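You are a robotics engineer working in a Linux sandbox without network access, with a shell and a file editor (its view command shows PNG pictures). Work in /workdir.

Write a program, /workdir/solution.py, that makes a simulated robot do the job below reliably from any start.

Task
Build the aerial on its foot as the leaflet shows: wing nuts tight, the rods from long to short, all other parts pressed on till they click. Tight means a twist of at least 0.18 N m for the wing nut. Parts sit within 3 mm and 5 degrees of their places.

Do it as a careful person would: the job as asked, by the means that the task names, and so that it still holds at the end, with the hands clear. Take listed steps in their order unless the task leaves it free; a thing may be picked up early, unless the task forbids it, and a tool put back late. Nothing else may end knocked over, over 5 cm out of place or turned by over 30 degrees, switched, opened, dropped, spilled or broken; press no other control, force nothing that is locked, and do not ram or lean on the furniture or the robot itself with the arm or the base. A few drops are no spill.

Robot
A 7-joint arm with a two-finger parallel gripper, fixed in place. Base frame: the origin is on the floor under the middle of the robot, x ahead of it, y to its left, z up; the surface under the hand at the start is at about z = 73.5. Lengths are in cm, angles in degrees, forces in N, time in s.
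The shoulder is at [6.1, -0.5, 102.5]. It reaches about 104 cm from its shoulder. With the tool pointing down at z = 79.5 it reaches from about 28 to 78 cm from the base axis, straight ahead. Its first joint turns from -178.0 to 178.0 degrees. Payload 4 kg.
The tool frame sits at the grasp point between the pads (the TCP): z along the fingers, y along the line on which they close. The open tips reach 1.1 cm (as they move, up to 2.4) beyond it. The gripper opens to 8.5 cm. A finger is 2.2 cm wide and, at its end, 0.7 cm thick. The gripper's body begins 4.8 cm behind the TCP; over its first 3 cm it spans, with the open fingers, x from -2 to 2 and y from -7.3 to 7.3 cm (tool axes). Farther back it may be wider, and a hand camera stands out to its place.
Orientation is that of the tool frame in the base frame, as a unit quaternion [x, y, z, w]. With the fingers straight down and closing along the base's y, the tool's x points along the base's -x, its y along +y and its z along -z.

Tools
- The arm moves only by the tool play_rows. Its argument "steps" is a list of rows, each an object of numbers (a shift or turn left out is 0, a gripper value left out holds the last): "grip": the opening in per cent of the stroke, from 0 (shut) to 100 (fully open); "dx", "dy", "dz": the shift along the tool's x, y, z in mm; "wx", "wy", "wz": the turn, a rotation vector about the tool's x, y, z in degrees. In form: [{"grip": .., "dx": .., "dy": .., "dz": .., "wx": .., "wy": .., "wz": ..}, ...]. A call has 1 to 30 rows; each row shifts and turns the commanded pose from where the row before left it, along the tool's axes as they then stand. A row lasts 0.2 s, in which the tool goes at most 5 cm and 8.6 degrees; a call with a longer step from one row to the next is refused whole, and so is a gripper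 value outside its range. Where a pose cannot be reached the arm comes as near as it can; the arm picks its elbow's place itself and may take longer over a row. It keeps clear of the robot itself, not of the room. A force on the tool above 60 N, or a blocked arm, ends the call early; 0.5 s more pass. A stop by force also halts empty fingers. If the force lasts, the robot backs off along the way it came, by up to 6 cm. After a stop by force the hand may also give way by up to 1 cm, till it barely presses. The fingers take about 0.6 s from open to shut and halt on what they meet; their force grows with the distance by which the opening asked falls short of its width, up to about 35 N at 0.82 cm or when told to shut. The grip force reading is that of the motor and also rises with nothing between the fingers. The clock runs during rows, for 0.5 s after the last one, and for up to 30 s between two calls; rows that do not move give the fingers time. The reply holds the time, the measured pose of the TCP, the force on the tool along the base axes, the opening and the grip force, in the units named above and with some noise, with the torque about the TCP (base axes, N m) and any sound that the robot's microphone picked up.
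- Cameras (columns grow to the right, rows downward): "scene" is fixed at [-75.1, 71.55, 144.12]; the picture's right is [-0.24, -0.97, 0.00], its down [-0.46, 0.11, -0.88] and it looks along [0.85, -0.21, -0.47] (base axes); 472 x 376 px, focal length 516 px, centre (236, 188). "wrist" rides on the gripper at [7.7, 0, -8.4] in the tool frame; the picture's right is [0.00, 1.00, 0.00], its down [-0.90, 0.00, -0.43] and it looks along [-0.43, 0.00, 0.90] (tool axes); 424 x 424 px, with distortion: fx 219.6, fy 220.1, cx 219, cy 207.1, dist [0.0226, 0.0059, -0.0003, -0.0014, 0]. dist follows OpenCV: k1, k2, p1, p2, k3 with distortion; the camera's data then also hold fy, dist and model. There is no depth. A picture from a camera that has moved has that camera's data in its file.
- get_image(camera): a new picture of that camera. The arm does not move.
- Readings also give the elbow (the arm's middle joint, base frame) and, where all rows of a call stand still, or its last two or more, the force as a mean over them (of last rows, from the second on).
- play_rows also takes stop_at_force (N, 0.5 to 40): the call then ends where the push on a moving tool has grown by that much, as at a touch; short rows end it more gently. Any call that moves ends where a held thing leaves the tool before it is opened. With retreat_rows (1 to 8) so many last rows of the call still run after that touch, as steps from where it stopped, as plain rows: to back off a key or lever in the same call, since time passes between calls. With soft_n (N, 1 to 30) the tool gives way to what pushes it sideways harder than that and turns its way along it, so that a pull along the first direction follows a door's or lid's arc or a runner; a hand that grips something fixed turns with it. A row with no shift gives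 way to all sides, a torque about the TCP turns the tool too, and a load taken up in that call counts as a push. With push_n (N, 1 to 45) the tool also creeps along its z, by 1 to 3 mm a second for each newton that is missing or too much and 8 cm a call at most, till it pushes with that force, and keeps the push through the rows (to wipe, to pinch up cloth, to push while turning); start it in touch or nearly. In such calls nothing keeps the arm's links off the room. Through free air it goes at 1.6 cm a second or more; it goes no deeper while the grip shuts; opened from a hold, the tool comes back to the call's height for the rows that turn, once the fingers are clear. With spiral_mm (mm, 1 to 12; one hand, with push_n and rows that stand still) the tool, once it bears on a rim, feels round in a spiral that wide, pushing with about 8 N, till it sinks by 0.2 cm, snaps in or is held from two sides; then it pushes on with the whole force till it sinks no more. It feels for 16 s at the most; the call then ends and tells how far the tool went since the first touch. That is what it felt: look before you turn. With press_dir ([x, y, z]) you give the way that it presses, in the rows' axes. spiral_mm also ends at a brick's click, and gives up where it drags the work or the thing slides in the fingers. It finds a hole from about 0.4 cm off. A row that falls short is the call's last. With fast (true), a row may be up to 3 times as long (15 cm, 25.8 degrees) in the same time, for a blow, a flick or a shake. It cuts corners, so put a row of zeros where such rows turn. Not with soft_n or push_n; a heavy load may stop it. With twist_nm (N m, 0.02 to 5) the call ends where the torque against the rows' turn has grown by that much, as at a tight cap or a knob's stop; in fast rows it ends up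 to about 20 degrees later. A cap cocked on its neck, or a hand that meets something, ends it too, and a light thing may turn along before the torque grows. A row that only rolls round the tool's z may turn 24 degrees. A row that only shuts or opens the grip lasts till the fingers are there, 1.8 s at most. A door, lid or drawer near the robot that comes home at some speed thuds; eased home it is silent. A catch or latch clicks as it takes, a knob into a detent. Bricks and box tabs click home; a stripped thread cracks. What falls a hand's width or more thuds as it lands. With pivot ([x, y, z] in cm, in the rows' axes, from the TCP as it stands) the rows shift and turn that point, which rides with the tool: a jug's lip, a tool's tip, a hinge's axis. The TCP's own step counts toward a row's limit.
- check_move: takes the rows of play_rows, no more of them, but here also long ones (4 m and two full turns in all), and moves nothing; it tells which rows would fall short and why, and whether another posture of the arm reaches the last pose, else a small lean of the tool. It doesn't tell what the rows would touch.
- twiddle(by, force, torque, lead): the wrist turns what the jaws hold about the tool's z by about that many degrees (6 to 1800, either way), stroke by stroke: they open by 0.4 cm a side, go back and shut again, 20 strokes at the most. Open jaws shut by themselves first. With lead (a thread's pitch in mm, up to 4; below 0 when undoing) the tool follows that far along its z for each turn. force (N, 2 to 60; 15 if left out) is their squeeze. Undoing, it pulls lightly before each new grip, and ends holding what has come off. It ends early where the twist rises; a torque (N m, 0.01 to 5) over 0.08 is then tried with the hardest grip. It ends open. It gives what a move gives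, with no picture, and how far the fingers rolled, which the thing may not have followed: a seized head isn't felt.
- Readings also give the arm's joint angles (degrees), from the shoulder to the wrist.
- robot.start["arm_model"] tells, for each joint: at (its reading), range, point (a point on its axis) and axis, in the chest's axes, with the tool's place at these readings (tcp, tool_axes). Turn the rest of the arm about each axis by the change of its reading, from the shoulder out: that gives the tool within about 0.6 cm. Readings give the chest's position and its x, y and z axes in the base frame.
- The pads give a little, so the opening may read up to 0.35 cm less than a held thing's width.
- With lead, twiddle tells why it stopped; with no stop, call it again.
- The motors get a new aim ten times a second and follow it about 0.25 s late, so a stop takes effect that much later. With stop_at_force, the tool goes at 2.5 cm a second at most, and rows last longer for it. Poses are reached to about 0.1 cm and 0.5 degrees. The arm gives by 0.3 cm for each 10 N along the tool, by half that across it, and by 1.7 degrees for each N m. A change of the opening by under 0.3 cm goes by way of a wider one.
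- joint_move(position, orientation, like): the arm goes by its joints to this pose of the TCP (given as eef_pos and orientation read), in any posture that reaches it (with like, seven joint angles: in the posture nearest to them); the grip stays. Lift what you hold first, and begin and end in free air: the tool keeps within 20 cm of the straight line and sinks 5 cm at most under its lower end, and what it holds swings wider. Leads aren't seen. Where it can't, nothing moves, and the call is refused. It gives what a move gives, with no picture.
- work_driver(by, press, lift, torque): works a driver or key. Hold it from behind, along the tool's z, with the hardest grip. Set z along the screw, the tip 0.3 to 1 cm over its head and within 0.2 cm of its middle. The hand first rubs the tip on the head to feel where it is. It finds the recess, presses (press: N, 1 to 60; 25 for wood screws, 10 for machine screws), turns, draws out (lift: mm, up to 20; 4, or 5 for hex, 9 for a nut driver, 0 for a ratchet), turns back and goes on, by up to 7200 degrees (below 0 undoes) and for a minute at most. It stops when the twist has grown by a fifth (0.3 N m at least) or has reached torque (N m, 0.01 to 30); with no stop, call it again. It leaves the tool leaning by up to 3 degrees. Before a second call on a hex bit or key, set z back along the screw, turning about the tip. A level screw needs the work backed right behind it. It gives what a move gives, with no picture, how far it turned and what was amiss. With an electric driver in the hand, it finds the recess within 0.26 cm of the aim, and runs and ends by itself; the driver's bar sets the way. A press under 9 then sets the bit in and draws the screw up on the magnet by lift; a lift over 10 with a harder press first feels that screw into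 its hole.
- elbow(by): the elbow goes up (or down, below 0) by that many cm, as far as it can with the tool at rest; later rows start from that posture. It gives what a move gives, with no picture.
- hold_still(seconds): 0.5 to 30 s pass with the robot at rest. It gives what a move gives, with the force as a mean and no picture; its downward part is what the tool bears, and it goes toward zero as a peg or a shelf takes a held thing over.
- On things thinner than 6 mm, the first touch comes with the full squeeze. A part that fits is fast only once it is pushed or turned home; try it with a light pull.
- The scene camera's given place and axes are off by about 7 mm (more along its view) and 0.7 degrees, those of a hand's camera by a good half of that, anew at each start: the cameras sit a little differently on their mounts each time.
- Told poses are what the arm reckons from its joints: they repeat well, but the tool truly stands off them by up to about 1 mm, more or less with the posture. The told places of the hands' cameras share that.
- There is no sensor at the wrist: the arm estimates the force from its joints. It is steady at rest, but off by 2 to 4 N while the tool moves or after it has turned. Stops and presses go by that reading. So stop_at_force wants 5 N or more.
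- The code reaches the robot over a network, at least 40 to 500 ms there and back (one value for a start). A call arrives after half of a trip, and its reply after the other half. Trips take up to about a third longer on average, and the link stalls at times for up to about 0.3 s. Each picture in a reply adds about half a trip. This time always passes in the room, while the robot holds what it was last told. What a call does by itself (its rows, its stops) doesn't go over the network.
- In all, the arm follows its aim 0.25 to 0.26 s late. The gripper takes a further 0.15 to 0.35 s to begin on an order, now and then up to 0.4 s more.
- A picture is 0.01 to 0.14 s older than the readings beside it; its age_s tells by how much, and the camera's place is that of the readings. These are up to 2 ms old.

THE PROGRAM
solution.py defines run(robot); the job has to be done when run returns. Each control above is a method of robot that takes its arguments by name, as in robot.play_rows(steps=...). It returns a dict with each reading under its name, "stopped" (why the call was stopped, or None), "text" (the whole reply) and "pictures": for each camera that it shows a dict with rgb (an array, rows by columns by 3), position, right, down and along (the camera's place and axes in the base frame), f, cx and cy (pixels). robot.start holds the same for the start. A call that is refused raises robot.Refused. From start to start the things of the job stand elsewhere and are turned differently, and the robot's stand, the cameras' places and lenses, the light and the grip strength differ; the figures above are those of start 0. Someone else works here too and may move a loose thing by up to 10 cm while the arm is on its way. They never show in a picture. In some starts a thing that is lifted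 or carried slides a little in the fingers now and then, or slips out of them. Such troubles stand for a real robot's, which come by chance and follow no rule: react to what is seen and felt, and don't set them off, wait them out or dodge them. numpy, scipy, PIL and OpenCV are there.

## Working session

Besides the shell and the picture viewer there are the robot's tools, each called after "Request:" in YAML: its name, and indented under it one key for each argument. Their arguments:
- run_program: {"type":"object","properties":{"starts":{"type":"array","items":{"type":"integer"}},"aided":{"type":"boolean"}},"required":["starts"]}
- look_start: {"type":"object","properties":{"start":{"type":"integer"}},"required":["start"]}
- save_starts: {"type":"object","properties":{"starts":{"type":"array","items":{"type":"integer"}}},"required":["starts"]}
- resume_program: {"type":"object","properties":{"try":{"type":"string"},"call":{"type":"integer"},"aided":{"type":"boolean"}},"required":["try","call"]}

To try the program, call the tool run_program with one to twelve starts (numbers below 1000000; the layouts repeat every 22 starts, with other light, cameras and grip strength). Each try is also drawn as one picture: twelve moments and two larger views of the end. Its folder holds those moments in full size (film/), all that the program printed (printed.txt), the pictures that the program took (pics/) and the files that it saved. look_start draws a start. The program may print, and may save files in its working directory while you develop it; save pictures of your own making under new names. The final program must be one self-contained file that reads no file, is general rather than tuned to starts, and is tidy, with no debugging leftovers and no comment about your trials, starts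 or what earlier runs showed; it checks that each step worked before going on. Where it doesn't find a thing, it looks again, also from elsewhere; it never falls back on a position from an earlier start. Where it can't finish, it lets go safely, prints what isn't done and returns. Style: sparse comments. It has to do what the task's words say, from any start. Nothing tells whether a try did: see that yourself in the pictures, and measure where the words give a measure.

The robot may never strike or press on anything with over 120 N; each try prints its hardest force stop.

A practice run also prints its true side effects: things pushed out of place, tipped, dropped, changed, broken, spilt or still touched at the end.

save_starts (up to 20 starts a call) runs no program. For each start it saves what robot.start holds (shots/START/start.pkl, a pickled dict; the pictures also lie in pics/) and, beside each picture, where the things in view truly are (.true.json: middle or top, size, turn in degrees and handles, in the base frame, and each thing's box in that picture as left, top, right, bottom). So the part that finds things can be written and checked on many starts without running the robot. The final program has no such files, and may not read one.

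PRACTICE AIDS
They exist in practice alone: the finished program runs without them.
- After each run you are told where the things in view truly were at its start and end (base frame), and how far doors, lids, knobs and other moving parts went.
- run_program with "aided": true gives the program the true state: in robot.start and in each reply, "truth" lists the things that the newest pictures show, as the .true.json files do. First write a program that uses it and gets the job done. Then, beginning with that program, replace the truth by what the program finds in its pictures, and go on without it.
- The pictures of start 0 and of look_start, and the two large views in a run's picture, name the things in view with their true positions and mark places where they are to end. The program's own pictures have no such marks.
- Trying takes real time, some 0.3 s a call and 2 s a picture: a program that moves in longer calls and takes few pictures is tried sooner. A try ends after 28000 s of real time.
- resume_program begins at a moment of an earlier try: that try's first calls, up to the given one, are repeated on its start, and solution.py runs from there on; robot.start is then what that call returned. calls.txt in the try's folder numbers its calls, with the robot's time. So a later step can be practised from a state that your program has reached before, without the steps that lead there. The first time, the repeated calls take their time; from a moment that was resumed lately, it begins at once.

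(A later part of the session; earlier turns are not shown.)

```bash
cd /workdir && cat src/a_geo.py src/b_see.py
```

```text
"""Builds the television aerial on its foot, by the wrist camera and by touch.

Lengths are in cm, angles in degrees. A pose is a 4x4 matrix; a box is the 4x4
matrix that maps the cube [-1, 1]^3 onto it.
"""
import copy
import functools
import itertools

import cv2
import numpy as np
from numpy.linalg import inv, norm
from scipy.spatial.transform import Rotation

X, Y, Z = np.eye(3)
CUBE = np.array(list(itertools.product((-1., 1.), repeat=3)))


def first(items):
    return items[0]


# ---------------------------------------------------------------- geometry

def pose(place=(0, 0, 0), rotation=(0, 0, 0)):
    T = np.eye(4)
    T[:3, :3] = cv2.Rodrigues(np.radians(np.asarray(rotation, float)))[0]
    T[:3, 3] = place
    return T


def turn(rotation):
    return pose(rotation=rotation)


def frame(place, y, z):
    x, z = unit(np.cross(y, z)), unit(np.array(z))
    return np.r_[np.c_[x, np.cross(z, x), z, place], [[0, 0, 0, 1]]]


def raised(T, height):
    return pose(height * Z) @ T


def moved_to(T, place):
    T = T.copy()
    T[:3, 3] = place
    return T


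def apply(T, points):
    return np.asarray(points) @ T[:3, :3].T + T[:3, 3]


def unit(v):
    return v / np.maximum(norm(v, axis=-1, keepdims=True), 1e-9)


def rotation_of(T):
    return Rotation.from_matrix(T[:3, :3]).as_rotvec(degrees=True)


def angle(a, b):
    return np.degrees(np.arctan2(norm(np.cross(a, b)), np.dot(a, b)))


def swing(a, b):
    """The shortest turn from direction a to direction b, as a rotation vector."""
    return unit(np.cross(a, b)) * angle(a, b)


def bearing(v):
    return np.degrees(np.arctan2(v[1], v[0]))


def wrap(a, period=360):
    return (a + period / 2) % period - period / 2


def apart(A, B):
    return norm(A[:3, 3] - B[:3, 3]), norm(rotation_of(inv(A) @ B))


def between(A, B, share):
    T = A @ turn(rotation_of(inv(A) @ B) * share)
    return moved_to(T, A[:3, 3] + (B[:3, 3] - A[:3, 3]) * share)


def stepped(poses, step, degrees=8):
    way = [poses[0]]
    for A, B in zip(poses, poses[1:]):
        count = int(max(np.divide(apart(A, B), (step, degrees)))) + 1
        way += [between(A, B, (i + 1) / count) for i in range(count)]
    return way


def box(low, high):
    low, high = np.array(low, float), np.array(high, float)
    return pose((low + high) / 2) @ np.diag([*abs(high - low) / 2, 1])


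def bar(a, b, half_x, half_y):
    a, b = np.array(a, float), np.array(b, float)
    return pose((a + b) / 2, swing(Z, b - a)) @ np.diag([half_x, half_y, norm(b - a) / 2, 1])


def joined(groups):
    return np.concatenate([np.zeros((0, 4, 4)), *groups])


def corners(boxes):
    return np.vstack([apply(b, CUBE) for b in boxes])


def crossings(eye, points, boxes):
    """Where each line of sight enters each box: 0 at the eye, 1 at the point, inf if never."""
    B = inv(boxes)
    start = (B[:, :3, :3] @ eye + B[:, :3, 3])[:, :, None]
    step = B[:, :3, :3] @ (points - eye).T + 1e-12
    a, b = (-1 - start) / step, (1 - start) / step
    near, far = np.minimum(a, b).max(1), np.maximum(a, b).min(1)
    return np.where((near < far) & (far > 0), near, np.inf)


def gap(these, those, most=3.):
    """The clearance between two sets of boxes, by separating axes."""
    spread = [abs(b[:, :3, :3]).sum(2) for b in (these, those)]
    offset = these[:, None, :3, 3] - those[None, :, :3, 3]
    i, j = np.nonzero((abs(offset) - spread[0][:, None] - spread[1][None]).max(2) < most)
    if not len(i):
        return most
    a, b = these[i, :3, :3].swapaxes(1, 2), those[j, :3, :3].swapaxes(1, 2)
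    sides = np.concatenate([a, b], 1)
    mixed = np.cross(unit(a)[:, :, None], unit(b)[:, None]).reshape(-1, 9, 3) + 1e-7
    axes = unit(np.concatenate([sides, mixed], 1))
    room = abs(axes @ offset[i, j, :, None])[..., 0] - abs(axes @ sides.swapaxes(1, 2)).sum(2)
    return min(room.max(1).min(), most)


# ---------------------------------------------------------------- shapes

def samples(points, along, face1, face2, radius=0., sharp=False):
    """Rows of edge points. Sharp edges show against their own part too."""
    columns = np.broadcast_arrays(points, along, face1, face2)
    return np.hstack([*columns, np.tile([radius, sharp], (len(points), 1))])


def spaced(a, b, step):
    count = max(1, round(norm(b - a) / step))
    return a + (b - a) * ((np.arange(count) + .5) / count)[:, None]


def circle(count, axis=Z):
    t = np.arange(count) * 2 * np.pi / count
    return apply(turn(swing(Z, axis)), np.c_[np.cos(t), np.sin(t), 0 * t])


def block(low, high, step=.4, sharp=False):
    B, edges = box(low, high), []
    for d, a, b in ((X, Y, Z), (Y, Z, X), (Z, X, Y)):
        for m, n in itertools.product((a, -a), (b, -b)):
            edges.append(samples(spaced(*apply(B, [m + n - d, m + n + d]), step), d, m, n, 0, sharp))
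    return edges, [B]


def tube(path, radius, step=.6, sharp=False, ends=8):
    path, edges, solids = np.array(path, float), [], []
    for a, b in zip(path, path[1:]):
        edges += [samples(spaced(a, b, step), unit(b - a), 0, 0, r, sharp) for r in (radius, -radius)]
        solids.append(bar(a, b, .68 * radius, .68 * radius))
    for end, inner in (path[:2], path[:-3:-1]) if ends else ():
        axis = unit(end - inner)
        out = circle(ends, axis)
        edges.append(samples(end + radius * out, np.cross(axis, out), axis, out, 0, sharp))
    return edges, solids


def disc(radius, height, count, sharp=False):
    edges, _ = tube([0 * Z, height * Z], radius, sharp=sharp, ends=count)
    slab = box((-.96 * radius, -.26 * radius, 0), (.96 * radius, .26 * radius, height))
    return edges, [turn(a * Z) @ slab for a in range(0, 180, 30)]


def ring(centre, radius, face=Z, count=10):
    out = circle(count, face)
    return [samples(centre + radius * out, np.cross(face, out), face, face, 0, True)], []


def patch(x0, y0, x1, y1, z, face=Z, step=.4):
    c = np.array([(x0, y0, z), (x1, y0, z), (x1, y1, z), (x0, y1, z), (x0, y0, z)], float)
    return [samples(spaced(a, b, step), unit(b - a), face, face, 0, True) for a, b in zip(c, c[1:])], []


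def bores(places, radius, height):
    return [ring((x, y, z), radius, face) for x, y in places for z, face in ((height, Z), (0, -Z))]


def solid(*boxes):
    return [], list(boxes)


class Shape:
    def __init__(self, *pieces):
        self.edges = np.vstack([e for edges, _ in pieces for e in edges])
        self.solids = np.array([b for _, solids in pieces for b in solids])
        self.corners = corners(self.solids)
        self.middle = self.solids[0, :3, 3]


SIDES = (-1, 1)
ROD_AXIS, DISC_HEIGHT, BOARD_THICKNESS = 1.55, 1.65, 1.1
STUDS = [(0, -2.5), (0, 2.5)]
BOOM_HOLES = [(u, 0) for u in (-20, -14.2, -8.8, -4.6, -1.1, 1.1, 4.6, 9, 13.4, 17.8)]


def clip_legs(half):
    return [block((-half, s * .8, 0), (half, s * 1.1, .85), .3) for s in SIDES]


def rod_shape(length, ends=8):
    return Shape(block((-.86, -1.45, .85), (.86, 1.45, 2.17), .3), *clip_legs(.86),
                 tube([(0, s * (length / 2 - .07), ROD_AXIS) for s in SIDES], .35, ends=ends))


def loop_path(side):
    t = np.linspace(0, np.pi, 9)
    bend = np.c_[1.4 * np.cos(t), side * (9.2 + 1.4 * np.sin(t)), 1.22 + 0 * t]
    return [(1.4, side * 2.4, 1.22), *bend, (-1.4, side * 2.4, 1.22)]


BOARD = Shape(block((-43, -19, -BOARD_THICKNESS), (43, 19, 0), 2, True))
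FOOT = Shape(disc(6.78, 1., 64), patch(-1.7, -3.4, 1.7, 3.4, 6.6),
             solid(*disc(5.9, DISC_HEIGHT, 0)[1], box((-1, -1, 1), (1, 1, 6)), box((-1.7, -3.4, 5.9), (1.7, 3.4, 6.6))),
             *[tube([(x, y, 6.6), (x, y, 10.8)], .29, .3, True) for x, y in STUDS])
SADDLE = Shape(block((-1.8, -3.5, 0), (1.8, 3.5, .8), sharp=True), *bores(STUDS, .34, .8),
               solid(box((-1.35, -.25, .8), (1.35, .25, 1.5))))
BOOM = Shape(block((-22.07, -.75, 0), (19.93, .75, 1.5), 1.5, True), *bores(BOOM_HOLES, .3, 1.5),
             patch(19.3, -.75, 19.93, .75, 1.5), patch(-22.07, -.75, -21.44, .75, 1.5))
PLATE = Shape(block((-1.1, -3.5, 0), (1.1, 3.5, .9), sharp=True), *bores(STUDS, .33, .9))
NUT = Shape(solid(box((-.42, -.42, 0), (.42, .42, 1))), ring(Z, .32, count=16), ring(Z, .65, count=16),
            *[patch(s * 1.07, -.15, s * 1.5, .15, 1.8, step=.2) for s in SIDES],
            solid(*[box((s * 1.07, -.15, .7), (s * 1.5, .15, 1.8)) for s in SIDES]))
DIPOLE = Shape(block((-1.8, -2.3, .85), (1.8, 2.3, 2.5), sharp=True), *clip_legs(1.8),
               patch(-1, -1.5, 1, 1.5, 2.5), *[tube(loop_path(s), .3, ends=0) for s in SIDES])
BALUN = Shape(block((-.95, -1.45, 0), (.95, 1.45, 2), .3),
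              *[patch(s * .27, -.7, s * .55, .7, 2, step=.3) for s in SIDES])
COVER = Shape(block((-1.8, -2.3, 0), (1.8, 2.3, 1.5)))


# ---------------------------------------------------------------- pictures

class Camera:
    """What is learned about the wrist camera: its true seat and the board's colour."""

    def __init__(self):
        self.seat = np.zeros(6)
        self.white = np.array([165., 145., 110.], np.float32)


def tones(rgb, light):
    """Brightness, blueness and greenness; on the board the last two are 0 in any shade."""
    r, g, b = np.moveaxis(rgb, -1, 0)
    return np.stack([(r + g + b) / 3, b - r, 1.2 * g - .6 * (r + b)], -1) / (light[..., None] + .1)


def blur(image, sigma):
    return cv2.GaussianBlur(image, (0, 0), sigma)


def sample(image, pixels, mode=cv2.INTER_LINEAR):
    pixels = pixels.astype(np.float32)
    return cv2.remap(image, pixels[..., 0], pixels[..., 1], mode, borderMode=cv2.BORDER_REPLICATE)


def told_place(picture):
    return frame(picture['position'], picture['down'], picture['along'])


class Shot:
    def __init__(self, picture, camera, tool, hand, carried=()):
        self.camera, self.tool, self.hand = camera, tool, hand
        self.in_front = tool @ joined([hand, *carried])
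        self.focal = np.array([picture['f'], picture.get('fy', picture['f'])])
        self.centre = np.array([picture['cx'], picture['cy']])
        self.size = np.array(picture['rgb'].shape[1::-1])
        K = np.r_[np.c_[np.diag(self.focal), self.centre], [Z]]
        lens = np.array(picture.get('dist', np.zeros(5)), float)
        maps = cv2.initUndistortRectifyMap(K, lens, None, K, tuple(self.size), cv2.CV_32FC1)
        self.rgb = sample(picture['rgb'].astype(np.float32), np.dstack(maps), cv2.INTER_CUBIC).clip(0)
        self.told, self._grain = told_place(picture), None

    def in_tool_frame(self):
        other = copy.copy(self)
        other.told, other.in_front = inv(self.tool) @ self.told, self.hand
        return other

    @property
    def place(self):
        return self.told @ pose(self.camera.seat[:3], self.camera.seat[3:])

    def project(self, points, place=None):
        q = apply(inv(self.place if place is None else place), points)
        return q[..., :2] / np.maximum(q[..., 2:], .1) * self.focal + self.centre

    def sees(self, points, blockers=()):
        pixels = self.project(points)
        seen = ((pixels > 8) & (pixels < self.size - 9)).all(1)
        boxes = joined([self.in_front, *blockers])
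        seen[seen] = (crossings(self.place[:3, 3], points[seen], boxes) > .995).all(0)
        return seen

    def at_height(self, point, z):
        eye = self.place[:3, 3]
        return eye + (point - eye) * (z - eye[2]) / (point[2] - eye[2])

    def from_above(self, z, half, step):
        """Points of the level plane at z round the camera's aim, and the tones seen there."""
        centre = self.at_height(apply(self.place, Z - .2 * Y), z)
        u, v = np.meshgrid(*[np.arange(-half, half, step)] * 2)
        points = centre + np.stack([u, v, 0 * u], -1)
        rgb = sample(self.rgb, self.project(points)) / self.camera.white
        tone = tones(rgb, rgb.mean(2))
        tone[..., 0] = np.log(rgb.mean(2) + .1)
        return points, tone

    @property
    def grain(self):
        """Edge direction at each pixel, as a doubled angle of length 0 to 1."""
        if self._grain is None:
            rgb = blur(self.rgb, .9) / self.camera.white
            tone = tones(rgb, rgb.mean(2))
            tone[..., 0] = .25 * np.log(rgb.mean(2) + .1)
            gy, gx = np.gradient(tone, axis=(0, 1))
            self._grain = ((gx + 1j * gy) ** 2).sum(2) / ((gx * gx + gy * gy).sum(2) + .035 ** 2)
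        return self._grain


def on_face(edges):
    """Which edge points belong to tubes or to marks on a face, rather than to corners."""
    return (edges[:, 6:9] == edges[:, 9:12]).all(1)


class Outline:
    """The edge points of a shape that a shot shows, with their pixels and normals."""

    def __init__(self, shape, T, shot, blockers=()):
        e = shape.edges
        eye = apply(inv(T), shot.place[:3, 3])
        ray = eye - e[:, :3]
        grazing = .3 * on_face(e) * norm(ray, axis=1)
        facing = [(e[:, k:k + 3] * ray).sum(1) > grazing for k in (6, 9)]
        keep = (facing[0] != facing[1]) | (facing[0] & (e[:, 13] > 0)) | (e[:, 12] != 0)
        e, ray = e[keep], ray[keep]
        points = e[:, :3] + e[:, 12:13] * unit(np.cross(e[:, 3:6], ray))
        own = crossings(eye, points + .03 * (e[:, 6:9] + e[:, 9:12]), shape.solids).min(0)
        keep = np.where(e[:, 13] > 0, own > 1, np.isinf(own))
        whole = max(keep.sum(), 1)
        keep[keep] = shot.sees(apply(T, points[keep]), blockers)
        self.shot, self.share = shot, keep.sum() / whole
        self.points, e = points[keep], e[keep]
        self.shiny = (e[:, 12] != 0) & (e[:, 13] == 0)
        self.detail = on_face(e)
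        self.pixels = shot.project(apply(T, self.points))
        self.along = unit(shot.project(apply(T, self.points + .01 * e[:, 3:6])) - self.pixels)
        self.normals = self.along[:, ::-1] * (-1, 1)

    def slide(self, reach):
        """The best match over shifts of the whole outline, and that shift in pixels."""
        if len(self.points) < 8:
            return -1., np.zeros(2)
        steps = np.linspace(-reach, reach, 2 * int(reach / 1.5) + 3)
        shifts = np.stack(np.meshgrid(steps, steps), -1).reshape(-1, 2)
        at = np.clip(np.rint(self.pixels + shifts[:, None]).astype(int), 0, self.shot.size - 1)
        match = (self.shot.grain[at[..., 1], at[..., 0]] @ (self.normals @ (1, -1j)) ** 2).real
        return match.max() / (len(self.points) + 8), shifts[match.argmax()]

    def measure(self, reach):
        """Finds the picture's edge near each point: how far off it is and how clear."""
        if not len(self.points):
            self.offset = self.weight = self.support = np.zeros(0)
            return self
        t = np.arange(-reach - 1.5, reach + 1.6, .5)
        line = self.pixels[:, None] + t[:, None] * self.normals[:, None]
        rgb = np.array([sample(self.shot.rgb, line + s * self.along[:, None], cv2.INTER_CUBIC)
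                        for s in (-1, 0, 1)]).clip(0) / self.shot.camera.white
        light = rgb.mean((0, 2, 3))
        tone = tones(rgb, np.where(self.shiny[:, None], rgb.mean(3), light[:, None])) * (.6, 1, 1)
        across = (tone[:, :, 4:] - tone[:, :, :-4]).mean(0)
        step, t = norm(across, axis=2), t[3:-3]
        peak = (step[:, 1:-1] >= step[:, 2:]) & (step[:, 1:-1] >= step[:, :-2])
        k = (step[:, 1:-1] * peak * np.exp(-(t / reach) ** 2)).argmax(1)
        i = np.arange(len(k))
        a, b, c = step[i, k], step[i, k + 1], step[i, k + 2]
        along = np.mean([tone[2, i, k + j] - tone[0, i, k + j] for j in (1, 3, 5)], 0)
        skew = (along * across[i, k + 1]).sum(1) / (b * b + 1e-9)
        faint = np.where(self.shiny, .025, .055) + .022 / (light + .1)
        self.offset = t[k] + .25 * np.clip((a - c) / np.minimum(a - 2 * b + c, -1e-6), -1, 1)
        self.weight = peak[i, k] * b ** 3 / (b ** 3 + faint ** 3) / (1 + (skew / .45) ** 4)
        self.support = self.weight * np.exp(-.5 * (self.offset / .9) ** 2)
        return self

    def slopes(self, project):
        """How the points move across their edges with each of project's six arguments."""
        base = project(np.zeros(6))
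        return np.stack([((project(1e-3 * d) - base) * self.normals).sum(1) * 1e3 for d in np.eye(6)], 1)


def nudged(T, x, pivot):
    """T shifted by x[:3] and turned by x[3:] about the pivot, along the pivot's axes."""
    return pivot @ pose(x[:3], x[3:]) @ inv(pivot) @ T


def robust_step(slopes, offset, weight, x, slack, scale):
    step = np.zeros(len(x))
    for _ in range(5):
        w = weight / (1 + ((offset - slopes @ step) / scale) ** 2)
        step = np.linalg.solve((slopes.T * w) @ slopes + np.diag(slack ** -2.),
                               slopes.T @ (w * offset) - x / slack ** 2)
    return step


FLAT = np.array([2, 2, .01, .03, .03, 20])
LEVEL = np.array([2, 2, .3, .03, .03, 20])
FREE = np.array([2, 2, .5, 8, 8, 20])


class Fit:
    """Fits a shape to its edges in some shots. slack says how far the guess may be off."""

    def __init__(self, shape, guess, shots, slack=FLAT, blockers=(), reaches=(4, 3, 2, 2), axes=None):
        pivot = moved_to(np.eye(4) if axes is None else axes, apply(guess, shape.middle))
        x, T = np.zeros(6), guess
        for reach in reaches:
            lines = [Outline(shape, T, s, blockers).measure(reach) for s in shots]
            slopes = [o.slopes(lambda d: o.shot.project(apply(nudged(guess, x + d, pivot), o.points)))
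                      for o in lines]
            x = x + robust_step(np.vstack(slopes), np.hstack([o.offset for o in lines]),
                                np.hstack([o.weight for o in lines]), x, slack, reach / 4)
            T = nudged(guess, x, pivot)
        self.lines = [Outline(shape, T, s, blockers).measure(2) for s in shots]
        support = np.hstack([o.support for o in self.lines])
        detail = np.hstack([o.detail for o in self.lines])
        groups = [g for g in (support[detail], support[~detail]) if len(g) > 7] or [support]
        self.pose, self.share = T, sum(o.share for o in self.lines)
        self.score = np.prod([g.sum() / (len(g) + 3) for g in groups]) ** (1 / len(groups))
        self.evidence = (support - .45).sum()
        self.detail = support[detail].sum() / (detail.sum() + 3)


def slid(shape, T, shot, reach, blockers=()):
    """The match and pose of a shape after its best level shift of up to reach."""
    outline = Outline(shape, T, shot, blockers)
    middle = apply(T, outline.points.mean(0) if len(outline.points) else shape.middle)
    depth = max(apply(inv(shot.place), middle)[2], 5)
    match, shift = outline.slide(reach * shot.focal[0] / depth)
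    there = shot.at_height(middle + shot.place[:3, :2] @ (shift / shot.focal * depth), middle[2])
    return match, pose(there - middle) @ T


def calibrate(camera, T, lines):
    """Adjusts the camera's seat till all outlines of one level thing agree on its pose."""
    x, pivot = np.r_[camera.seat, np.zeros(6)], pose(T[:3, 3])
    for scale in (8, 3, 1, .5):
        slopes, offsets = [], []
        for o in lines:
            points = apply(nudged(T, x[6:], pivot), o.points)
            by_seat = o.slopes(lambda d: o.shot.project(points, o.shot.place @ pose(d[:3], d[3:])))
            by_pose = o.slopes(lambda d: o.shot.project(apply(nudged(T, x[6:] + d, pivot), o.points)))
            slopes.append(np.c_[by_seat, by_pose])
            offsets.append(o.offset + ((o.pixels - o.shot.project(points)) * o.normals).sum(1))
        x = x + robust_step(np.vstack(slopes), np.hstack(offsets), np.hstack([o.weight for o in lines]),
                            x, np.r_[[.4] * 6, FLAT], scale)
        camera.seat = x[:6]
    return nudged(T, x[6:], pivot)


def calibrated_foot(camera, T, shots):
    for _ in range(2):
        fits = [Fit(FOOT, slid(FOOT, T, s, 1.5)[1], [s], LEVEL) for s in shots]
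        log('cal', *[f.score for f in fits]) #DEV
        lines = [f.lines[0] for f in fits if f.score > .45]
        if len(lines) < len(shots) - 1:
            raise Trouble('the foot is not seen clearly from all sides')
        T = calibrate(camera, T, lines)
    return T


# Blobs that hint at a part: weights of the three tones, radius, least strength.
BLUE = (0, 1, 0), 2.3, .15
ORANGE = (0, -1, 0), 1.6, .1
GREEN = (0, 0, 1), 1.1, .06
RED = (0, -.5, -1), .5, .1
BLACK = (-1, .5, 0), 1., .1
HOLE = (-1, 0, 0), .24, .07
PALE = (0, 1, 0), 1.5, .025
STEEL = (0, 1, 0), .55, .02
DISC = (-1, 1, 0), 5.5, .1


def blobs(shot, cue, z):
    """Where a shot shows such blobs, as points at height z."""
    weights, radius, least = cue
    step = min(radius / 2, .4)
    points, tone = shot.from_above(z, 1.2 * (shot.place[2, 3] - z), step)
    smooth = blur(tone @ np.float32(weights), radius / step)
    (yy, yx), (_, xx) = [np.gradient(g * (radius / step) ** 2) for g in np.gradient(smooth)]
    strength = np.sqrt(np.maximum(xx * yy - yx ** 2, 0)) * (xx < 0)
    return points[(strength > least) & (strength == cv2.dilate(strength, np.ones((7, 7))))]
```

```bash
cd /workdir && cat src/d_parts.py src/e_plan.py; cat ex/x2.py
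```

```text
# ---------------------------------------------------------------- parts

class Kind:
    """How one sort of part looks, may lie, can be held and goes on.

    cues: blobs, each with the point of the part that it marks. rests: the part's directions
    that may point up. grips: middle, closing axis and width; the first is used to mount it,
    with the fingertips at height tips. tubes: middle and width of round places to hold it by.
    stroke: how far above its seat it can first touch.
    """

    def __init__(self, name, shape, cues, rests, grips, tips, stroke, clicks=False, tubes=(), probe=None):
        self.name, self.shape, self.cues, self.rests = name, shape, cues, rests
        self.grips = [(np.array(middle, float), axis, width) for middle, axis, width in grips]
        self.tips, self.stroke, self.clicks = tips, stroke, clicks
        self.tubes, self.probe = tubes, probe or shape


def rod_kind(name, length):
    tubes = [((0, y, ROD_AXIS), .7) for y in (-5.3, -3.4, 3.4, 5.3)]
    return Kind(name, rod_shape(length), [(BLACK, 1.4 * Z)], (Z, X, -Z), [(1.5 * Z, X, 1.8)],
                tips=1.05, stroke=.85, clicks=True, tubes=tubes, probe=rod_shape(11, ends=0))


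saddle = Kind('saddle', SADDLE, [(BLUE, .5 * Z)], (Z, unit(.2 * Y - Z), X),
              [(.4 * Z, X, 3.6)], tips=.15, stroke=4.3)
boom = Kind('boom', BOOM, [(RED, (19.6, 0, 1))], (Z, Y, -Y),
            [((-1.8, 0, .75), axis, 1.5) for axis in (Y, Z)], tips=.3, stroke=2.)
plate = Kind('clamp plate', PLATE, [(HOLE, (0, 2.5, .9))], (Z,),
             [(.45 * Z, X, 2.2)], tips=.18, stroke=2.)
nut = Kind('wing nut', NUT, [(HOLE, Z), (STEEL, Z)], (Z,),
           [(1.1 * Z, X, 2.95), (.7 * Z, Y, 1.35)], tips=.45, stroke=1.1)
dipole = Kind('dipole', DIPOLE, [(PALE, 1.8 * Z)], (Z, -Z, X), [(1.7 * Z, X, 3.6)], tips=1.05, stroke=.85,
              clicks=True, tubes=[((x, y, 1.22), .6) for x in (-1.4, 1.4) for y in (-4.2, 4.2)])
balun = Kind('balun', BALUN, [(GREEN, Z)], (Z, X, Y, -Z),
             [(Z, X, 1.9), (Z, Y, 2.9), (Z, Z, 2)], tips=1.15, stroke=.9, clicks=True)
cover = Kind('cover', COVER, [(ORANGE, .75 * Z)], (Z, X, Y),
             [(.75 * Z, X, 3.6), (.75 * Z, Y, 4.6)], tips=.3, stroke=1.1, clicks=True)
reflector = rod_kind('reflector', 25)
long_rod = rod_kind('long rod', 18)
medium_rod = rod_kind('medium rod', 15.5)
short_rod = rod_kind('short rod', 13)
RODS = reflector, long_rod, medium_rod, short_rod
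FAMILIES = (saddle,), (cover,), (balun,), (boom,), RODS, (dipole,), (plate,), (nut,)

# The leaflet's steps: each part and its seat in the foot's frame, x towards the red cap.
LEAFLET = [(saddle, (0, 0, 6.6)), (boom, (0, 0, 7.4)), (plate, (0, 0, 8.9)),
           (nut, (0, -2.5, 9.8)), (nut, (0, 2.5, 9.8)),
           (dipole, (-14.2, 0, 8.07)), (reflector, (-20, 0, 8.07)),
           (balun, (-14.2, 0, 9.67)), (cover, (-14.2, 0, 10.57)),
           (long_rod, (-8.8, 0, 8.07)), (long_rod, (-4.6, 0, 8.07)),
           (medium_rod, (4.6, 0, 8.07)), (medium_rod, (9, 0, 8.07)),
           (short_rod, (13.4, 0, 8.07)), (short_rod, (17.8, 0, 8.07))]


class Part:
    def __init__(self, kind, T, score=1.):
        self.kind, self.pose, self.score = kind, T, score

    @property
    def boxes(self):
        return self.pose @ self.kind.shape.solids

    @property
    def middle(self):
        return apply(self.pose, self.kind.shape.middle)


# ---------------------------------------------------------------- bench

TABLE_HEIGHT = 73.5
DOUBTFUL, LIKELY, SURE = .36, .48, .6
STAND = box((-25, -15, 0), (15, 15, 108))


def largest_patch(mask, points):
    mask = cv2.morphologyEx(mask.astype(np.uint8), cv2.MORPH_OPEN, np.ones((3, 3)))
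    contours = cv2.findContours(mask, cv2.RETR_EXTERNAL, cv2.CHAIN_APPROX_SIMPLE)[0]
    contour = max(contours, key=cv2.contourArea, default=np.zeros((1, 1, 2), int))[:, 0]
    return points[contour[:, 1], contour[:, 0], :2].astype(np.float32)


class Bench:
    """What is known of the board, the leaflet, the aerial and the loose parts."""

    def __init__(self):
        self.level = TABLE_HEIGHT + BOARD_THICKNESS
        self.foot, self.board, self.surveys = None, None, 0
        self.leaflet, self.mounted, self.loose, self.carried, self.mistaken = [], [], [], [], []

    @property
    def todo(self):
        return [(kind, place) for kind, place in LEAFLET
                if not any(p.kind is kind and np.allclose(p.pose[:3, 3], place) for p in self.mounted)]

    def landmarks(self):
        """Shapes, their poses on the foot and what hides them; the last shows best how the foot is turned."""
        parts = [p for p in self.mounted if p.kind in (saddle, boom)][-1:]
        return [(FOOT, np.eye(4), joined([p.boxes for p in self.mounted])),
                *[(p.kind.shape, p.pose, joined([q.boxes for q in self.mounted if q is not p])) for p in parts]]

    def spot_foot(self, shot):
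        shape, base, hiding = self.landmarks()[-1]
        fits = []
        for seed in blobs(shot, DISC, self.level + 1):
            facing = bearing(seed) - 90 if self.foot is None else bearing(self.foot[:3, 0])
            rough = Fit(FOOT, slid(FOOT, pose(seed - Z, facing * Z), shot, 3.5)[1], [shot])
            if rough.score > .25:
                turns = [rough.pose @ turn(yaw * Z) for yaw in range(-90, 90, 3)]
                T = max((slid(shape, T @ base, shot, .4, [T @ hiding]) for T in turns), key=first)[1]
                fit = Fit(shape, T, [shot], FLAT, [T @ inv(base) @ hiding])
                fits.append((fit.score * min(rough.share / .7, 1), fit.pose @ inv(base)))
        score, T = max(fits, key=first, default=(0, None))
        log('foot', *[f[0] for f in fits]) #DEV
        self.foot = T if score > LIKELY else self.foot
        return score > LIKELY

    def track_foot(self, shot):
        """Follows small shifts of the foot; tells whether it is still about where it was."""
        for shape, base, hiding in self.landmarks():
            blockers = [self.foot @ hiding]
            fit = Fit(shape, slid(shape, self.foot @ base, shot, .8, blockers)[1], [shot], FLAT, blockers)
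            log('track', fit.score, fit.share, delta(inv(self.foot @ base) @ fit.pose)) #DEV
            if fit.share > .25 and fit.score < DOUBTFUL:
                return False
        if fit.share > .25:
            self.foot = fit.pose @ inv(base)
        return True

    def sits(self, part, shots):
        """Whether the shots agree with a part being in its place on the aerial."""
        T = self.foot @ part.pose
        fit = Fit(part.kind.shape, T, shots, FLAT, [self.aerial([p for p in self.mounted if p is not part])])
        log('sits', part.kind.name, fit.score, fit.share, delta(inv(T) @ fit.pose)) #DEV
        return fit.share < .3 or fit.score > DOUBTFUL - .08 and np.less(apart(T, fit.pose), (.3, 5)).all()

    def map_board(self, shot):
        """Finds the board's edges and the leaflet that stands behind it."""
        blockers = [self.aerial()]
        guess = max((slid(BOARD, self.foot @ turn(a * Z), shot, 10, blockers) for a in range(-15, 16)), key=first)[1]
        fit = Fit(BOARD, guess, [shot], FLAT, blockers, (6, 4, 3, 2, 2))
        log('board', fit.score, fit.share, delta(inv(self.foot) @ fit.pose)) #DEV
        if fit.score < DOUBTFUL:
            raise Trouble("the board's edges are not seen")
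        frame, half = fit.pose, BOARD.corners.max(0)[:2]
        self.board = frame @ BOARD.solids[0]

        points, tone = shot.from_above(self.level, 62, .3)
        tone, flat = blur(tone, .7), apply(inv(frame), points)
        seen = shot.sees(points.reshape(-1, 3)).reshape(tone.shape[:2])
        paper = seen & (tone[..., 0] > -.2) & (tone[..., 1] > .04) & (abs(flat[..., 1] - half[1] - 11) < 10)
        rim = cv2.approxPolyDP(cv2.convexHull(largest_patch(paper & (abs(flat[..., 0]) < half[0]), flat)), 1, True)
        edges = [(a, b) for a, b in zip(rim[:, 0], np.roll(rim[:, 0], -1, 0)) if abs(b[0] - a[0]) > 25]
        whole_side = half * (-1, 1) + (0, 3), half + (0, 3)
        a, b = min(edges, key=lambda e: e[0][1] + e[1][1], default=whole_side)
        foot = frame @ pose((*(a + b) / 2, 0), wrap(bearing(b - a), 180) * Z)
        reach = norm(b - a) / 2 + 1
        self.leaflet = [[foot @ turn(-28 * X) @ box((-reach, 0, -1), (reach, 15, 30))]]

    def inside(self, points):
        """How far points lie inside the board's edges, along its length and its width."""
        return (1 - abs(apply(inv(self.board), points)[..., :2])) * norm(self.board[:3, :2], axis=0)

    def levels(self, point):
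        inside = self.inside(point).min()
        on_foot = norm((point - self.foot[:3, 3])[:2]) < 7.5
        options = (0, inside > -2), (-BOARD_THICKNESS, inside < 2), (DISC_HEIGHT, on_foot)
        return [self.level + z for z, possible in options if possible]

    def ground(self):
        table = self.board @ box((-2, -1.1, -5), (2, 4, -1))
        return np.array([self.board, table])

    def aerial(self, mounted=None):
        parts = self.mounted if mounted is None else mounted
        return self.foot @ joined([FOOT.solids, *[p.boxes for p in parts]])

    def fixtures(self, mounted=None):
        return joined([[STAND], *self.leaflet, *([] if self.foot is None else [self.aerial(mounted)])])

    def clutter(self, but=None):
        return joined([p.boxes for p in self.loose if p is not but])

    def wanted(self, kinds):
        """How many parts of these kinds are still to be mounted and not on record."""
        needed = sum(kind in kinds for kind, _ in self.todo)
        return needed - sum(p.kind in kinds for p in self.loose + self.carried)

    def search(self, shots, other_shots=(), least=DOUBTFUL):
        """Puts the missing parts that the shots show on record."""
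        for family in FAMILIES:
            if self.wanted(family) > 0:
                found = self.spot(family, self.wanted(family), shots, other_shots)
                log('search', *found) if len(shots) == 1 else 0 #DEV
                self.loose += [p for p in found if p.score > least]

    def review(self, shot, near):
        """Strikes parts near a point from the record where the shot shows them gone."""
        for part in list(self.loose):
            if 0 < norm(part.middle - near) < 17:
                fit = Fit(part.kind.shape, part.pose, [shot], FLAT, [self.fixtures(), self.clutter(part)], (4, 2))
                if fit.share > .7 and fit.score < DOUBTFUL - .08:
                    log('gone', part, fit.score) #DEV
                    self.loose.remove(part)

    def confirm(self, part, shots):
        """Measures a part afresh; strikes it from the record if it is not there."""
        family = next(f for f in FAMILIES if part.kind in f)
        blockers = [self.fixtures(), self.clutter(part)]
        guesses = [slid(part.kind.probe, part.pose, shots[0], .7, blockers)[1]]
        anchor = part.kind.shape.middle
        if part.kind is boom:
            guesses += [guesses[0] @ pose(anchor, roll * X) @ pose(-anchor) for roll in (-90, 90)]
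            guesses = [T for T in guesses if T[2, 2] > -.5]
        else:
            guesses += self.guesses(part.kind, apply(guesses[0], anchor), anchor, shots[0], blockers)
        found = self.identify(family, guesses, shots, blockers)
        log('confirm', part, found) #DEV
        if found.score < DOUBTFUL:
            self.loose.remove(part)
            self.mistaken.append(part)
            return False
        part.kind, part.pose, part.score = found.kind, found.pose, found.score
        return True

    def spot(self, family, count, shots, other_shots):
        seeds = [(norm((seed - shot.place[:3, 3])[:2]), seed, anchor, shot)
                 for shot in shots for cue, anchor in family[0].cues for seed in blobs(shot, cue, self.level + 1)
                 if (self.inside(seed) > (-25, -14)).all() and apply(inv(self.board), seed)[1] > -1.03]
        found, tried = [], np.zeros((0, 3))
        for _, seed, anchor, shot in sorted(seeds, key=first):
            sure = [p.boxes for p in found if p.score > SURE]
            blockers = [self.fixtures(), self.clutter(), *sure]
            if len(sure) >= count:
                break
            if (norm(tried - seed, axis=1) < .6).sum() > 1:
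                continue
            if shot.sees(shot.at_height(seed, self.level) + .35 * circle(4), blockers).all():
                tried = np.vstack([tried, seed])
                others = [s for s in (*shots, *other_shots) if s is not shot and s.sees(seed[None], blockers)[0]]
                views = [shot] + sorted(others, key=lambda s: norm(s.place[:3, 3] - seed))[:2]
                part = self.identify(family, self.guesses(family[0], seed, anchor, shot, blockers), views, blockers)
                part.score -= .12 * sum(p.kind in family and norm(p.middle - part.middle) < 1.5 for p in self.mistaken)
                found.append(part)
        kept = []
        for part in sorted(found, key=lambda p: -p.score):
            if part.score > DOUBTFUL and gap(part.boxes, joined([self.clutter(), *[p.boxes for p in kept]])) > -.25:
                kept.append(part)
        self.spare = kept[count:] #DEV
        return kept[:count]

    def guesses(self, kind, seed, anchor, shot, blockers):
        """Rough poses of a part whose anchor shows at the seed, for each way it may lie."""
        span = norm(kind.probe.corners - anchor, axis=1).max()
        inside = self.inside(seed)
        k = inside.argmin()
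        outward = unit(self.board[:3, k]) * np.sign(apply(inv(self.board), seed)[k])
        leans = (0, 17, 34) if abs(inside[k]) < 2.5 and 2 < span < 5 else (0,)
        best = []
        for up, lean in itertools.product(kind.rests, leans):
            lying = turn(swing(up, Z) if up[2] > -1 else 180 * Y)
            half_turn = abs(up[2]) == 1 and not np.any(anchor[:2])
            tried = []
            for yaw in np.arange(0, 180 if half_turn else 360, np.clip(30 / span, 2, 12)):
                T = turn(lean * np.cross(Z, outward)) @ turn(yaw * Z) @ lying
                height = apply(T, anchor)[2] - apply(T, kind.probe.corners)[:, 2].min()
                place = shot.at_height(seed, np.mean(self.levels(seed)) + height)
                tried.append(slid(kind.probe, moved_to(T, place - apply(T, anchor)), shot, .6, blockers))
            best.append(max(tried, key=first))
        top = max(best, key=first)[0]
        return [T for i, (match, T) in enumerate(best) if match > max(.22, (.7 if i else .4) * top)]

    def could_lie(self, shape, T):
        """Whether a part in this pose has ground under its middle and is not sunk into it."""
        ground, under = joined([self.ground(), self.aerial([])]), apply(T, shape.middle)
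        under[2] = apply(T, shape.corners)[:, 2].min()
        return gap(box(under - .3, under + .3)[None], ground) < .1 and gap(T @ shape.solids, ground) > -.3

    def could_lean(self, boxes, blockers):
        """Whether a part in this pose has the board's edge or another thing to lean on."""
        inside = self.inside(corners(boxes)).min(1)
        propped = inside.min() < .5 and inside.max() > -.5 or gap(boxes, joined(blockers)) < .3
        return propped and abs(gap(boxes, joined([self.ground(), *blockers]))) < .6

    def settle(self, shape, guess, shots, blockers):
        """The best fit near a guess: flat on the board or table unless it clearly leans."""
        free = Fit(shape, guess, shots, FREE, blockers, (6, 4, 3, 3, 2, 2))
        starts = [T for T in (free.pose, guess) if abs(T[2, :3]).max() > np.cos(np.radians(12))]
        fits = [(free.score - (.04 if self.could_lean(free.pose @ shape.solids, blockers) else .3), free)]
        for T in starts[:1]:
            middle = apply(T, shape.middle)
            level = T @ turn(swing(np.round(T[2, :3]), T[2, :3]))
            level = pose(middle - apply(level, shape.middle)) @ level
            for z in self.levels(middle):
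                drop = z - apply(level, shape.corners)[:, 2].min()
                place = shots[0].at_height(middle, middle[2] + drop)
                flat = Fit(shape, pose(place - middle) @ level, shots, FLAT, blockers, (3, 2, 2))
                fits.append((flat.score - (0 if self.could_lie(shape, flat.pose) else .15), flat))
        merit, fit = max(fits, key=first)
        return merit - .03 * (fit.pose[2, 2] < .7), fit

    def identify(self, family, guesses, shots, blockers):
        """The part of a family that explains the shots best, with a score from 0 to 1."""
        if not guesses:
            return Part(family[0], np.eye(4), 0)
        settled = [self.settle(family[0].probe, T, shots, blockers) for T in guesses]
        merit, rough = max(settled, key=lambda s: s[0] + .12 * s[1].detail)
        slack = FLAT if abs(rough.pose[2, :3]).max() > .99999 else FREE
        kinds = [k for k in family if k in dict(self.todo)]
        fits = [(Fit(k.shape, rough.pose, shots, slack, blockers, (2, 2)), k) for k in kinds]
        fit, kind = max(fits, key=lambda f: f[0].evidence)
        part = Part(kind, fit.pose, merit * min(fit.share / .7, 1))
        part.fit = fit #DEV
        return part


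# ---------------------------------------------------------------- planning

SAFE_HEIGHT, STAND_OFF, LIFT = 14.5, 5., 2.5


class Grasp:
    """A way to hold a part: the tool's pose in the part's frame and the width between the pads."""

    def __init__(self, hold, width, cost=0.):
        self.hold, self.width, self.cost = hold, width, cost
        self.opening, self.for_mounting = None, False

    def hand(self, spare):
        return joined([hand_boxes(self.width), hand_boxes(self.width + spare)])


def mounting_grasps(kind):
    middle, axis, width = kind.grips[0]
    return [Grasp(frame((*middle[:2], kind.tips + tip(width)), s * axis, -Z), width) for s in SIDES]


def slanting_grasps(part):
    """Grasps on the part's faces and round its tubes, from all sides that face up."""
    down = -part.pose[2, :3]
    grips = [(*grip, (.6, .3, 0, -.3), 0) for grip in part.kind.grips]
    grips += [(np.array(middle), apply(turn(a * Y), X), width, (.6, .4, .22), abs(middle[1]) / 3)
              for middle, width in part.kind.tubes for a in range(0, 180, 9)]
    for middle, axis, width, depths, cost in grips:
        straight = unit(down - axis * (axis @ down))
        for pitch in range(-60, 61, 10):
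            z = apply(turn(pitch * axis), straight)
            slant = angle(z, down)
            for depth, s in itertools.product(depths, SIDES) if slant < 63 else ():
                hold = frame(middle + (depth - tip(width)) * z, s * axis, z)
                yield Grasp(hold, width, cost + slant / 25 + 3 * (.7 - depth))


def release(shape, grasp):
    """The best way to let go of a part held so: its cost and the part's pose over level ground."""
    hand, back, options = corners(grasp.hold @ grasp.hand(.8)), -grasp.hold[:3, 2], []
    for up, slant in itertools.product((Z, X, -X, Y, -Y), (0, 13, 25)):
        resting = shape.middle @ up - (shape.corners @ up).min()
        if resting < 2.5 and up @ back > -.1:
            top = apply(turn(unit(np.cross(up, back)) * slant), up)
            floor = min((shape.corners @ top).min(), (hand @ top).min() - .13)
            fall = shape.middle @ top - floor - resting
            if fall < 1:
                options.append((8 * (up is not Z) + slant / 8 + 2 * fall, raised(turn(swing(top, Z)), -floor)))
    return min(options, key=first, default=(np.inf, None))


def lowest(boxes):
    return (boxes[:, 2, 3] - abs(boxes[:, 2, :3]).sum(1)).min()


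def backed(T, distance):
    return T @ pose(-distance * Z)


def swept(poses, boxes):
    return joined([T @ boxes for T in stepped(poses, 2.5)])


def finished_aerial(steps=len(LEAFLET)):
    return [Part(kind, pose(seat)) for kind, seat in LEAFLET[:steps]]


class Planner:
    def __init__(self, arm, bench):
        self.arm, self.bench = arm, bench

    def above(self, T, load):
        """T backed off along the fingers till the load is at a height that is safe to travel at."""
        rise = max(self.bench.level + SAFE_HEIGHT - lowest(T @ load), 0)
        back = min(rise / -T[2, 2], 15)
        return self.arm.pulled_in(raised(backed(T, back), rise + back * T[2, 2]))

    def lookout(self, T):
        """A pose above T and off to one side, for a second angle of view."""
        hand = hand_boxes(self.arm.width)
        above = self.above(T, hand)
        views = [self.arm.pulled_in(pose(8 * s * unit(T[:3, 1] * (1, 1, 0))) @ above) for s in SIDES]
        views.sort(key=lambda V: abs(norm(self.arm.wrist(V)) - 50))
        free = (V for V in views if gap(swept([V, above], hand), self.bench.fixtures()) > 1.5)
        return next((V for V in free if self.arm.posture(V) is not None), above)

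    def route(self, T, load):
        """Poses and joint angles that lead to T by joint moves, clear of everything."""
        arm, here, fixtures = self.arm, self.arm.pose, self.bench.fixtures()
        middle = between(here, T, .5)[:3, 3] - arm.shoulder
        hub = arm.shoulder + 48 * unit(middle * (1, 1, 0)) + middle[2] * Z
        detours = [[], [moved_to(here, T[:3, 3])], [moved_to(T, here[:3, 3])], [moved_to(here, hub), moved_to(T, hub)]]
        for height, detour in itertools.product((0, 7, 14), detours):
            poses = [arm.pulled_in(raised(V, height)) for V in detour] + [T]
            postures = [arm.posture(V) for V in poses]
            if all(q is not None for q in postures):
                way = joined([arm.forward(q)[0] @ load for a, b in zip([arm.joints, *postures], postures)
                              for q in np.linspace(a, b, int(abs(b - a).max() / 4) + 3)[1:-1]])
                if gap(way, fixtures, 1.) > .6 and lowest(way) > self.bench.level + 6:
                    return list(zip(poses, postures))
        raise Trouble('the arm finds no free way')

    def opening(self, part, grasp, but, mounted=None, room=.6):
        """How wide the fingers can open to take or leave the part with this grasp; 0 if they cannot."""
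        arm, bench, T = self.arm, self.bench, part.pose @ grasp.hold
        if not (arm.reaches(T) and arm.reaches(backed(T, STAND_OFF))):
            return 0
        spares = [s for s in (2.4, 1.6, 1.1, .8) if gap(T @ grasp.hand(s), bench.ground(), .2) > .1]
        fixtures, clutter = bench.fixtures(mounted), bench.clutter(but)
        if not spares or gap(T @ grasp.hand(.8), joined([fixtures, clutter]), .3) < .2:
            return 0
        held = inv(T) @ part.boxes
        above = self.above(T, joined([held, grasp.hand(0)]))
        way_out = swept([raised(T, LIFT), above], joined([held, hand_boxes(grasp.width)]))
        if gap(way_out, fixtures, 2.) < room or gap(way_out, clutter, .3) < .1:
            return 0
        for spare in spares:
            way_in = swept([above, backed(T, STAND_OFF), T], grasp.hand(spare))
            if gap(way_in, fixtures, 2.) > room and gap(way_in, clutter, .7) > spare / 4:
                reachable = all(arm.posture(V) is not None for V in (T, above))
                return grasp.width + spare if reachable else 0
        return 0

    def direct(self, part, but, mounted=None, room=.6):
        """The grasp that lets the part go straight onto the aerial, if it can be had."""
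        grasps = mounting_grasps(part.kind) if part.pose[2, 2] > .999 else []
        for grasp in grasps:
            T = part.pose @ grasp.hold
            grasp.opening, grasp.for_mounting = self.opening(part, grasp, but, mounted, room), True
            # The camera is best on the far side, or for the boom on the side of its mounting holes.
            grasp.cost = -grasp.hold[0, 0] * 9 if part.kind is boom else -T[:3, 0] @ unit(self.arm.wrist(T))
        return min((g for g in grasps if g.opening), key=lambda g: g.cost - g.opening, default=None)

    def for_moving(self, part):
        """A grasp with which the part can be laid down upright in the open, or nearer to upright."""
        shape, options = part.kind.shape, []
        ground = self.bench.ground()
        for grasp in itertools.chain(mounting_grasps(part.kind), slanting_grasps(part)):
            T = part.pose @ grasp.hold
            if T[2, 2] < -.4 and self.arm.reaches(T) and lowest(T @ grasp.hand(.8)) > lowest(ground[:1]):
                cost = release(shape, grasp)[0]
                if cost < (20 if part.pose[2, 2] < -.5 else 8):
                    options.append((cost + grasp.cost - .3 * T[:3, 0] @ unit(self.arm.wrist(T)), grasp))
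        for _, grasp in sorted(options, key=first):
            if gap(grasp.hold @ hand_boxes(grasp.width + .8), shape.solids, .3) > .1:
                grasp.opening = self.opening(part, grasp, part)
                if grasp.opening:
                    return grasp
        return None

    def free_place(self, kind, grasp):
        """A pose on the board where a held part can be let go and taken again at any later step."""
        bench, aerial, here = self.bench, finished_aerial(), self.arm.pose
        lying = release(kind.shape, grasp)[1]
        if lying is None:
            raise Trouble(f'the {kind.name} hangs too askew to be laid down')
        if kind is boom:
            aerial = bench.mounted
        things = joined([bench.fixtures(aerial), bench.clutter()])
        spots = apply(bench.board, [(u, v, 1) for u in np.linspace(-.92, .92, 33) for v in np.linspace(-.68, .8, 12)])
        spots = [s for s in spots if 34 < norm((s - self.arm.shoulder)[:2]) < 67]
        spots.sort(key=lambda s: .05 * norm(s - here[:3, 3]) - gap(box(s, s + (.1, .1, 12))[None], things, 9.))
        turns = sorted((turn(a * Z) @ lying for a in range(0, 360, 15)), key=lambda P: apart(P @ grasp.hold, here)[1])
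        for spot, P in itertools.product(spots[:150], turns):
            part = Part(kind, pose(spot) @ P)
            length = P[:3, 0] if kind is boom else np.cross(P[:3, 1], Z)
            settled = Part(kind, pose(spot, bearing(length) * Z))
            if (gap(part.boxes, things) > 2.5 and self.opening(part, grasp, None)
                    and self.direct(settled, None, aerial, 1.7)):
                return part.pose
        raise Trouble(f'there is no free place for the {kind.name}')
def nuts():
    return ' '.join('%s y%.0f t%s z%s'%(t['name'][0],t['yaw'],t['tilt'],t['centre'][2]) for t in sorted(DEV.now,key=lambda t:t['centre'][0]) if t['name'] in('wing nut','clamp plate') and t['centre'][2]>80)
def rd(self,stud,degrees):
    arm=self.arm; turned=0; SLOT=1.5
    def at(): return stud+max(THREAD-PITCH*turned/360,0)*Z
    def rep(tag): log(tag,int(turned),'wd%.0f'%arm.wound,'w',arm.width,arm.reading['gripper_force'],'T',arm.reading['torque'][2],nuts())
    arm.grip(2.5); turned=arm.wound; arm.roll(arm.wound,at()); rep('first')
    arm.grip(PAST_WINGS); arm.roll(-90,at())
    while turned<1800:
        self.wind_back(at()); arm.grip(SLOT); turned+=180; arm.roll(180,at(),twist_nm=.7); rep('run')
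    second=any(p.kind is nut for p in self.bench.mounted)
    self.turned=getattr(self,'turned',[])+[[stud,turned]]
    if second:
        for k,limit in ((1,2200),(0,9999),(1,9999),(0,9999),(1,9999)):
            arm.grip(PAST_WINGS); self.rise(); stud,turned=self.turned[k]
            hold = max(mounting_grasps(nut), key=lambda g: -(self.bench.mounted[-1].pose @ g.hold)[0, 0]).hold
            T=moved_to(self.bench.foot@self.bench.mounted[-1].pose@hold,stud)
            self.travel(raised(T,4.4)); arm.go(T,step=.5); self.seize_hub(stud); rep('SEIZE%d'%k)
            for i in range(60):
                self.wind_back(at())
                if arm.width>2.3 and arm.reading['gripper_force']<3 or i==0: arm.grip(SLOT); 
                by=10 if arm.width>1.6 else 20; turned+=by; arm.roll(by,at(),step=7); rep('step')
                if arm.width>1.85:
                    a=arm.twist(); rep('hold'); arm.grip(3); b=arm.twist(); rep('open %.2f'%(a-b))
                    if a-b>.45: break
                if turned>limit: break
            self.turned[k][1]=turned
        arm.grip(PAST_WINGS); arm.call('hold_still',seconds=20); rep('later')
        raise SystemError
    arm.grip(PAST_WINGS)
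Job.run_down=rd
```

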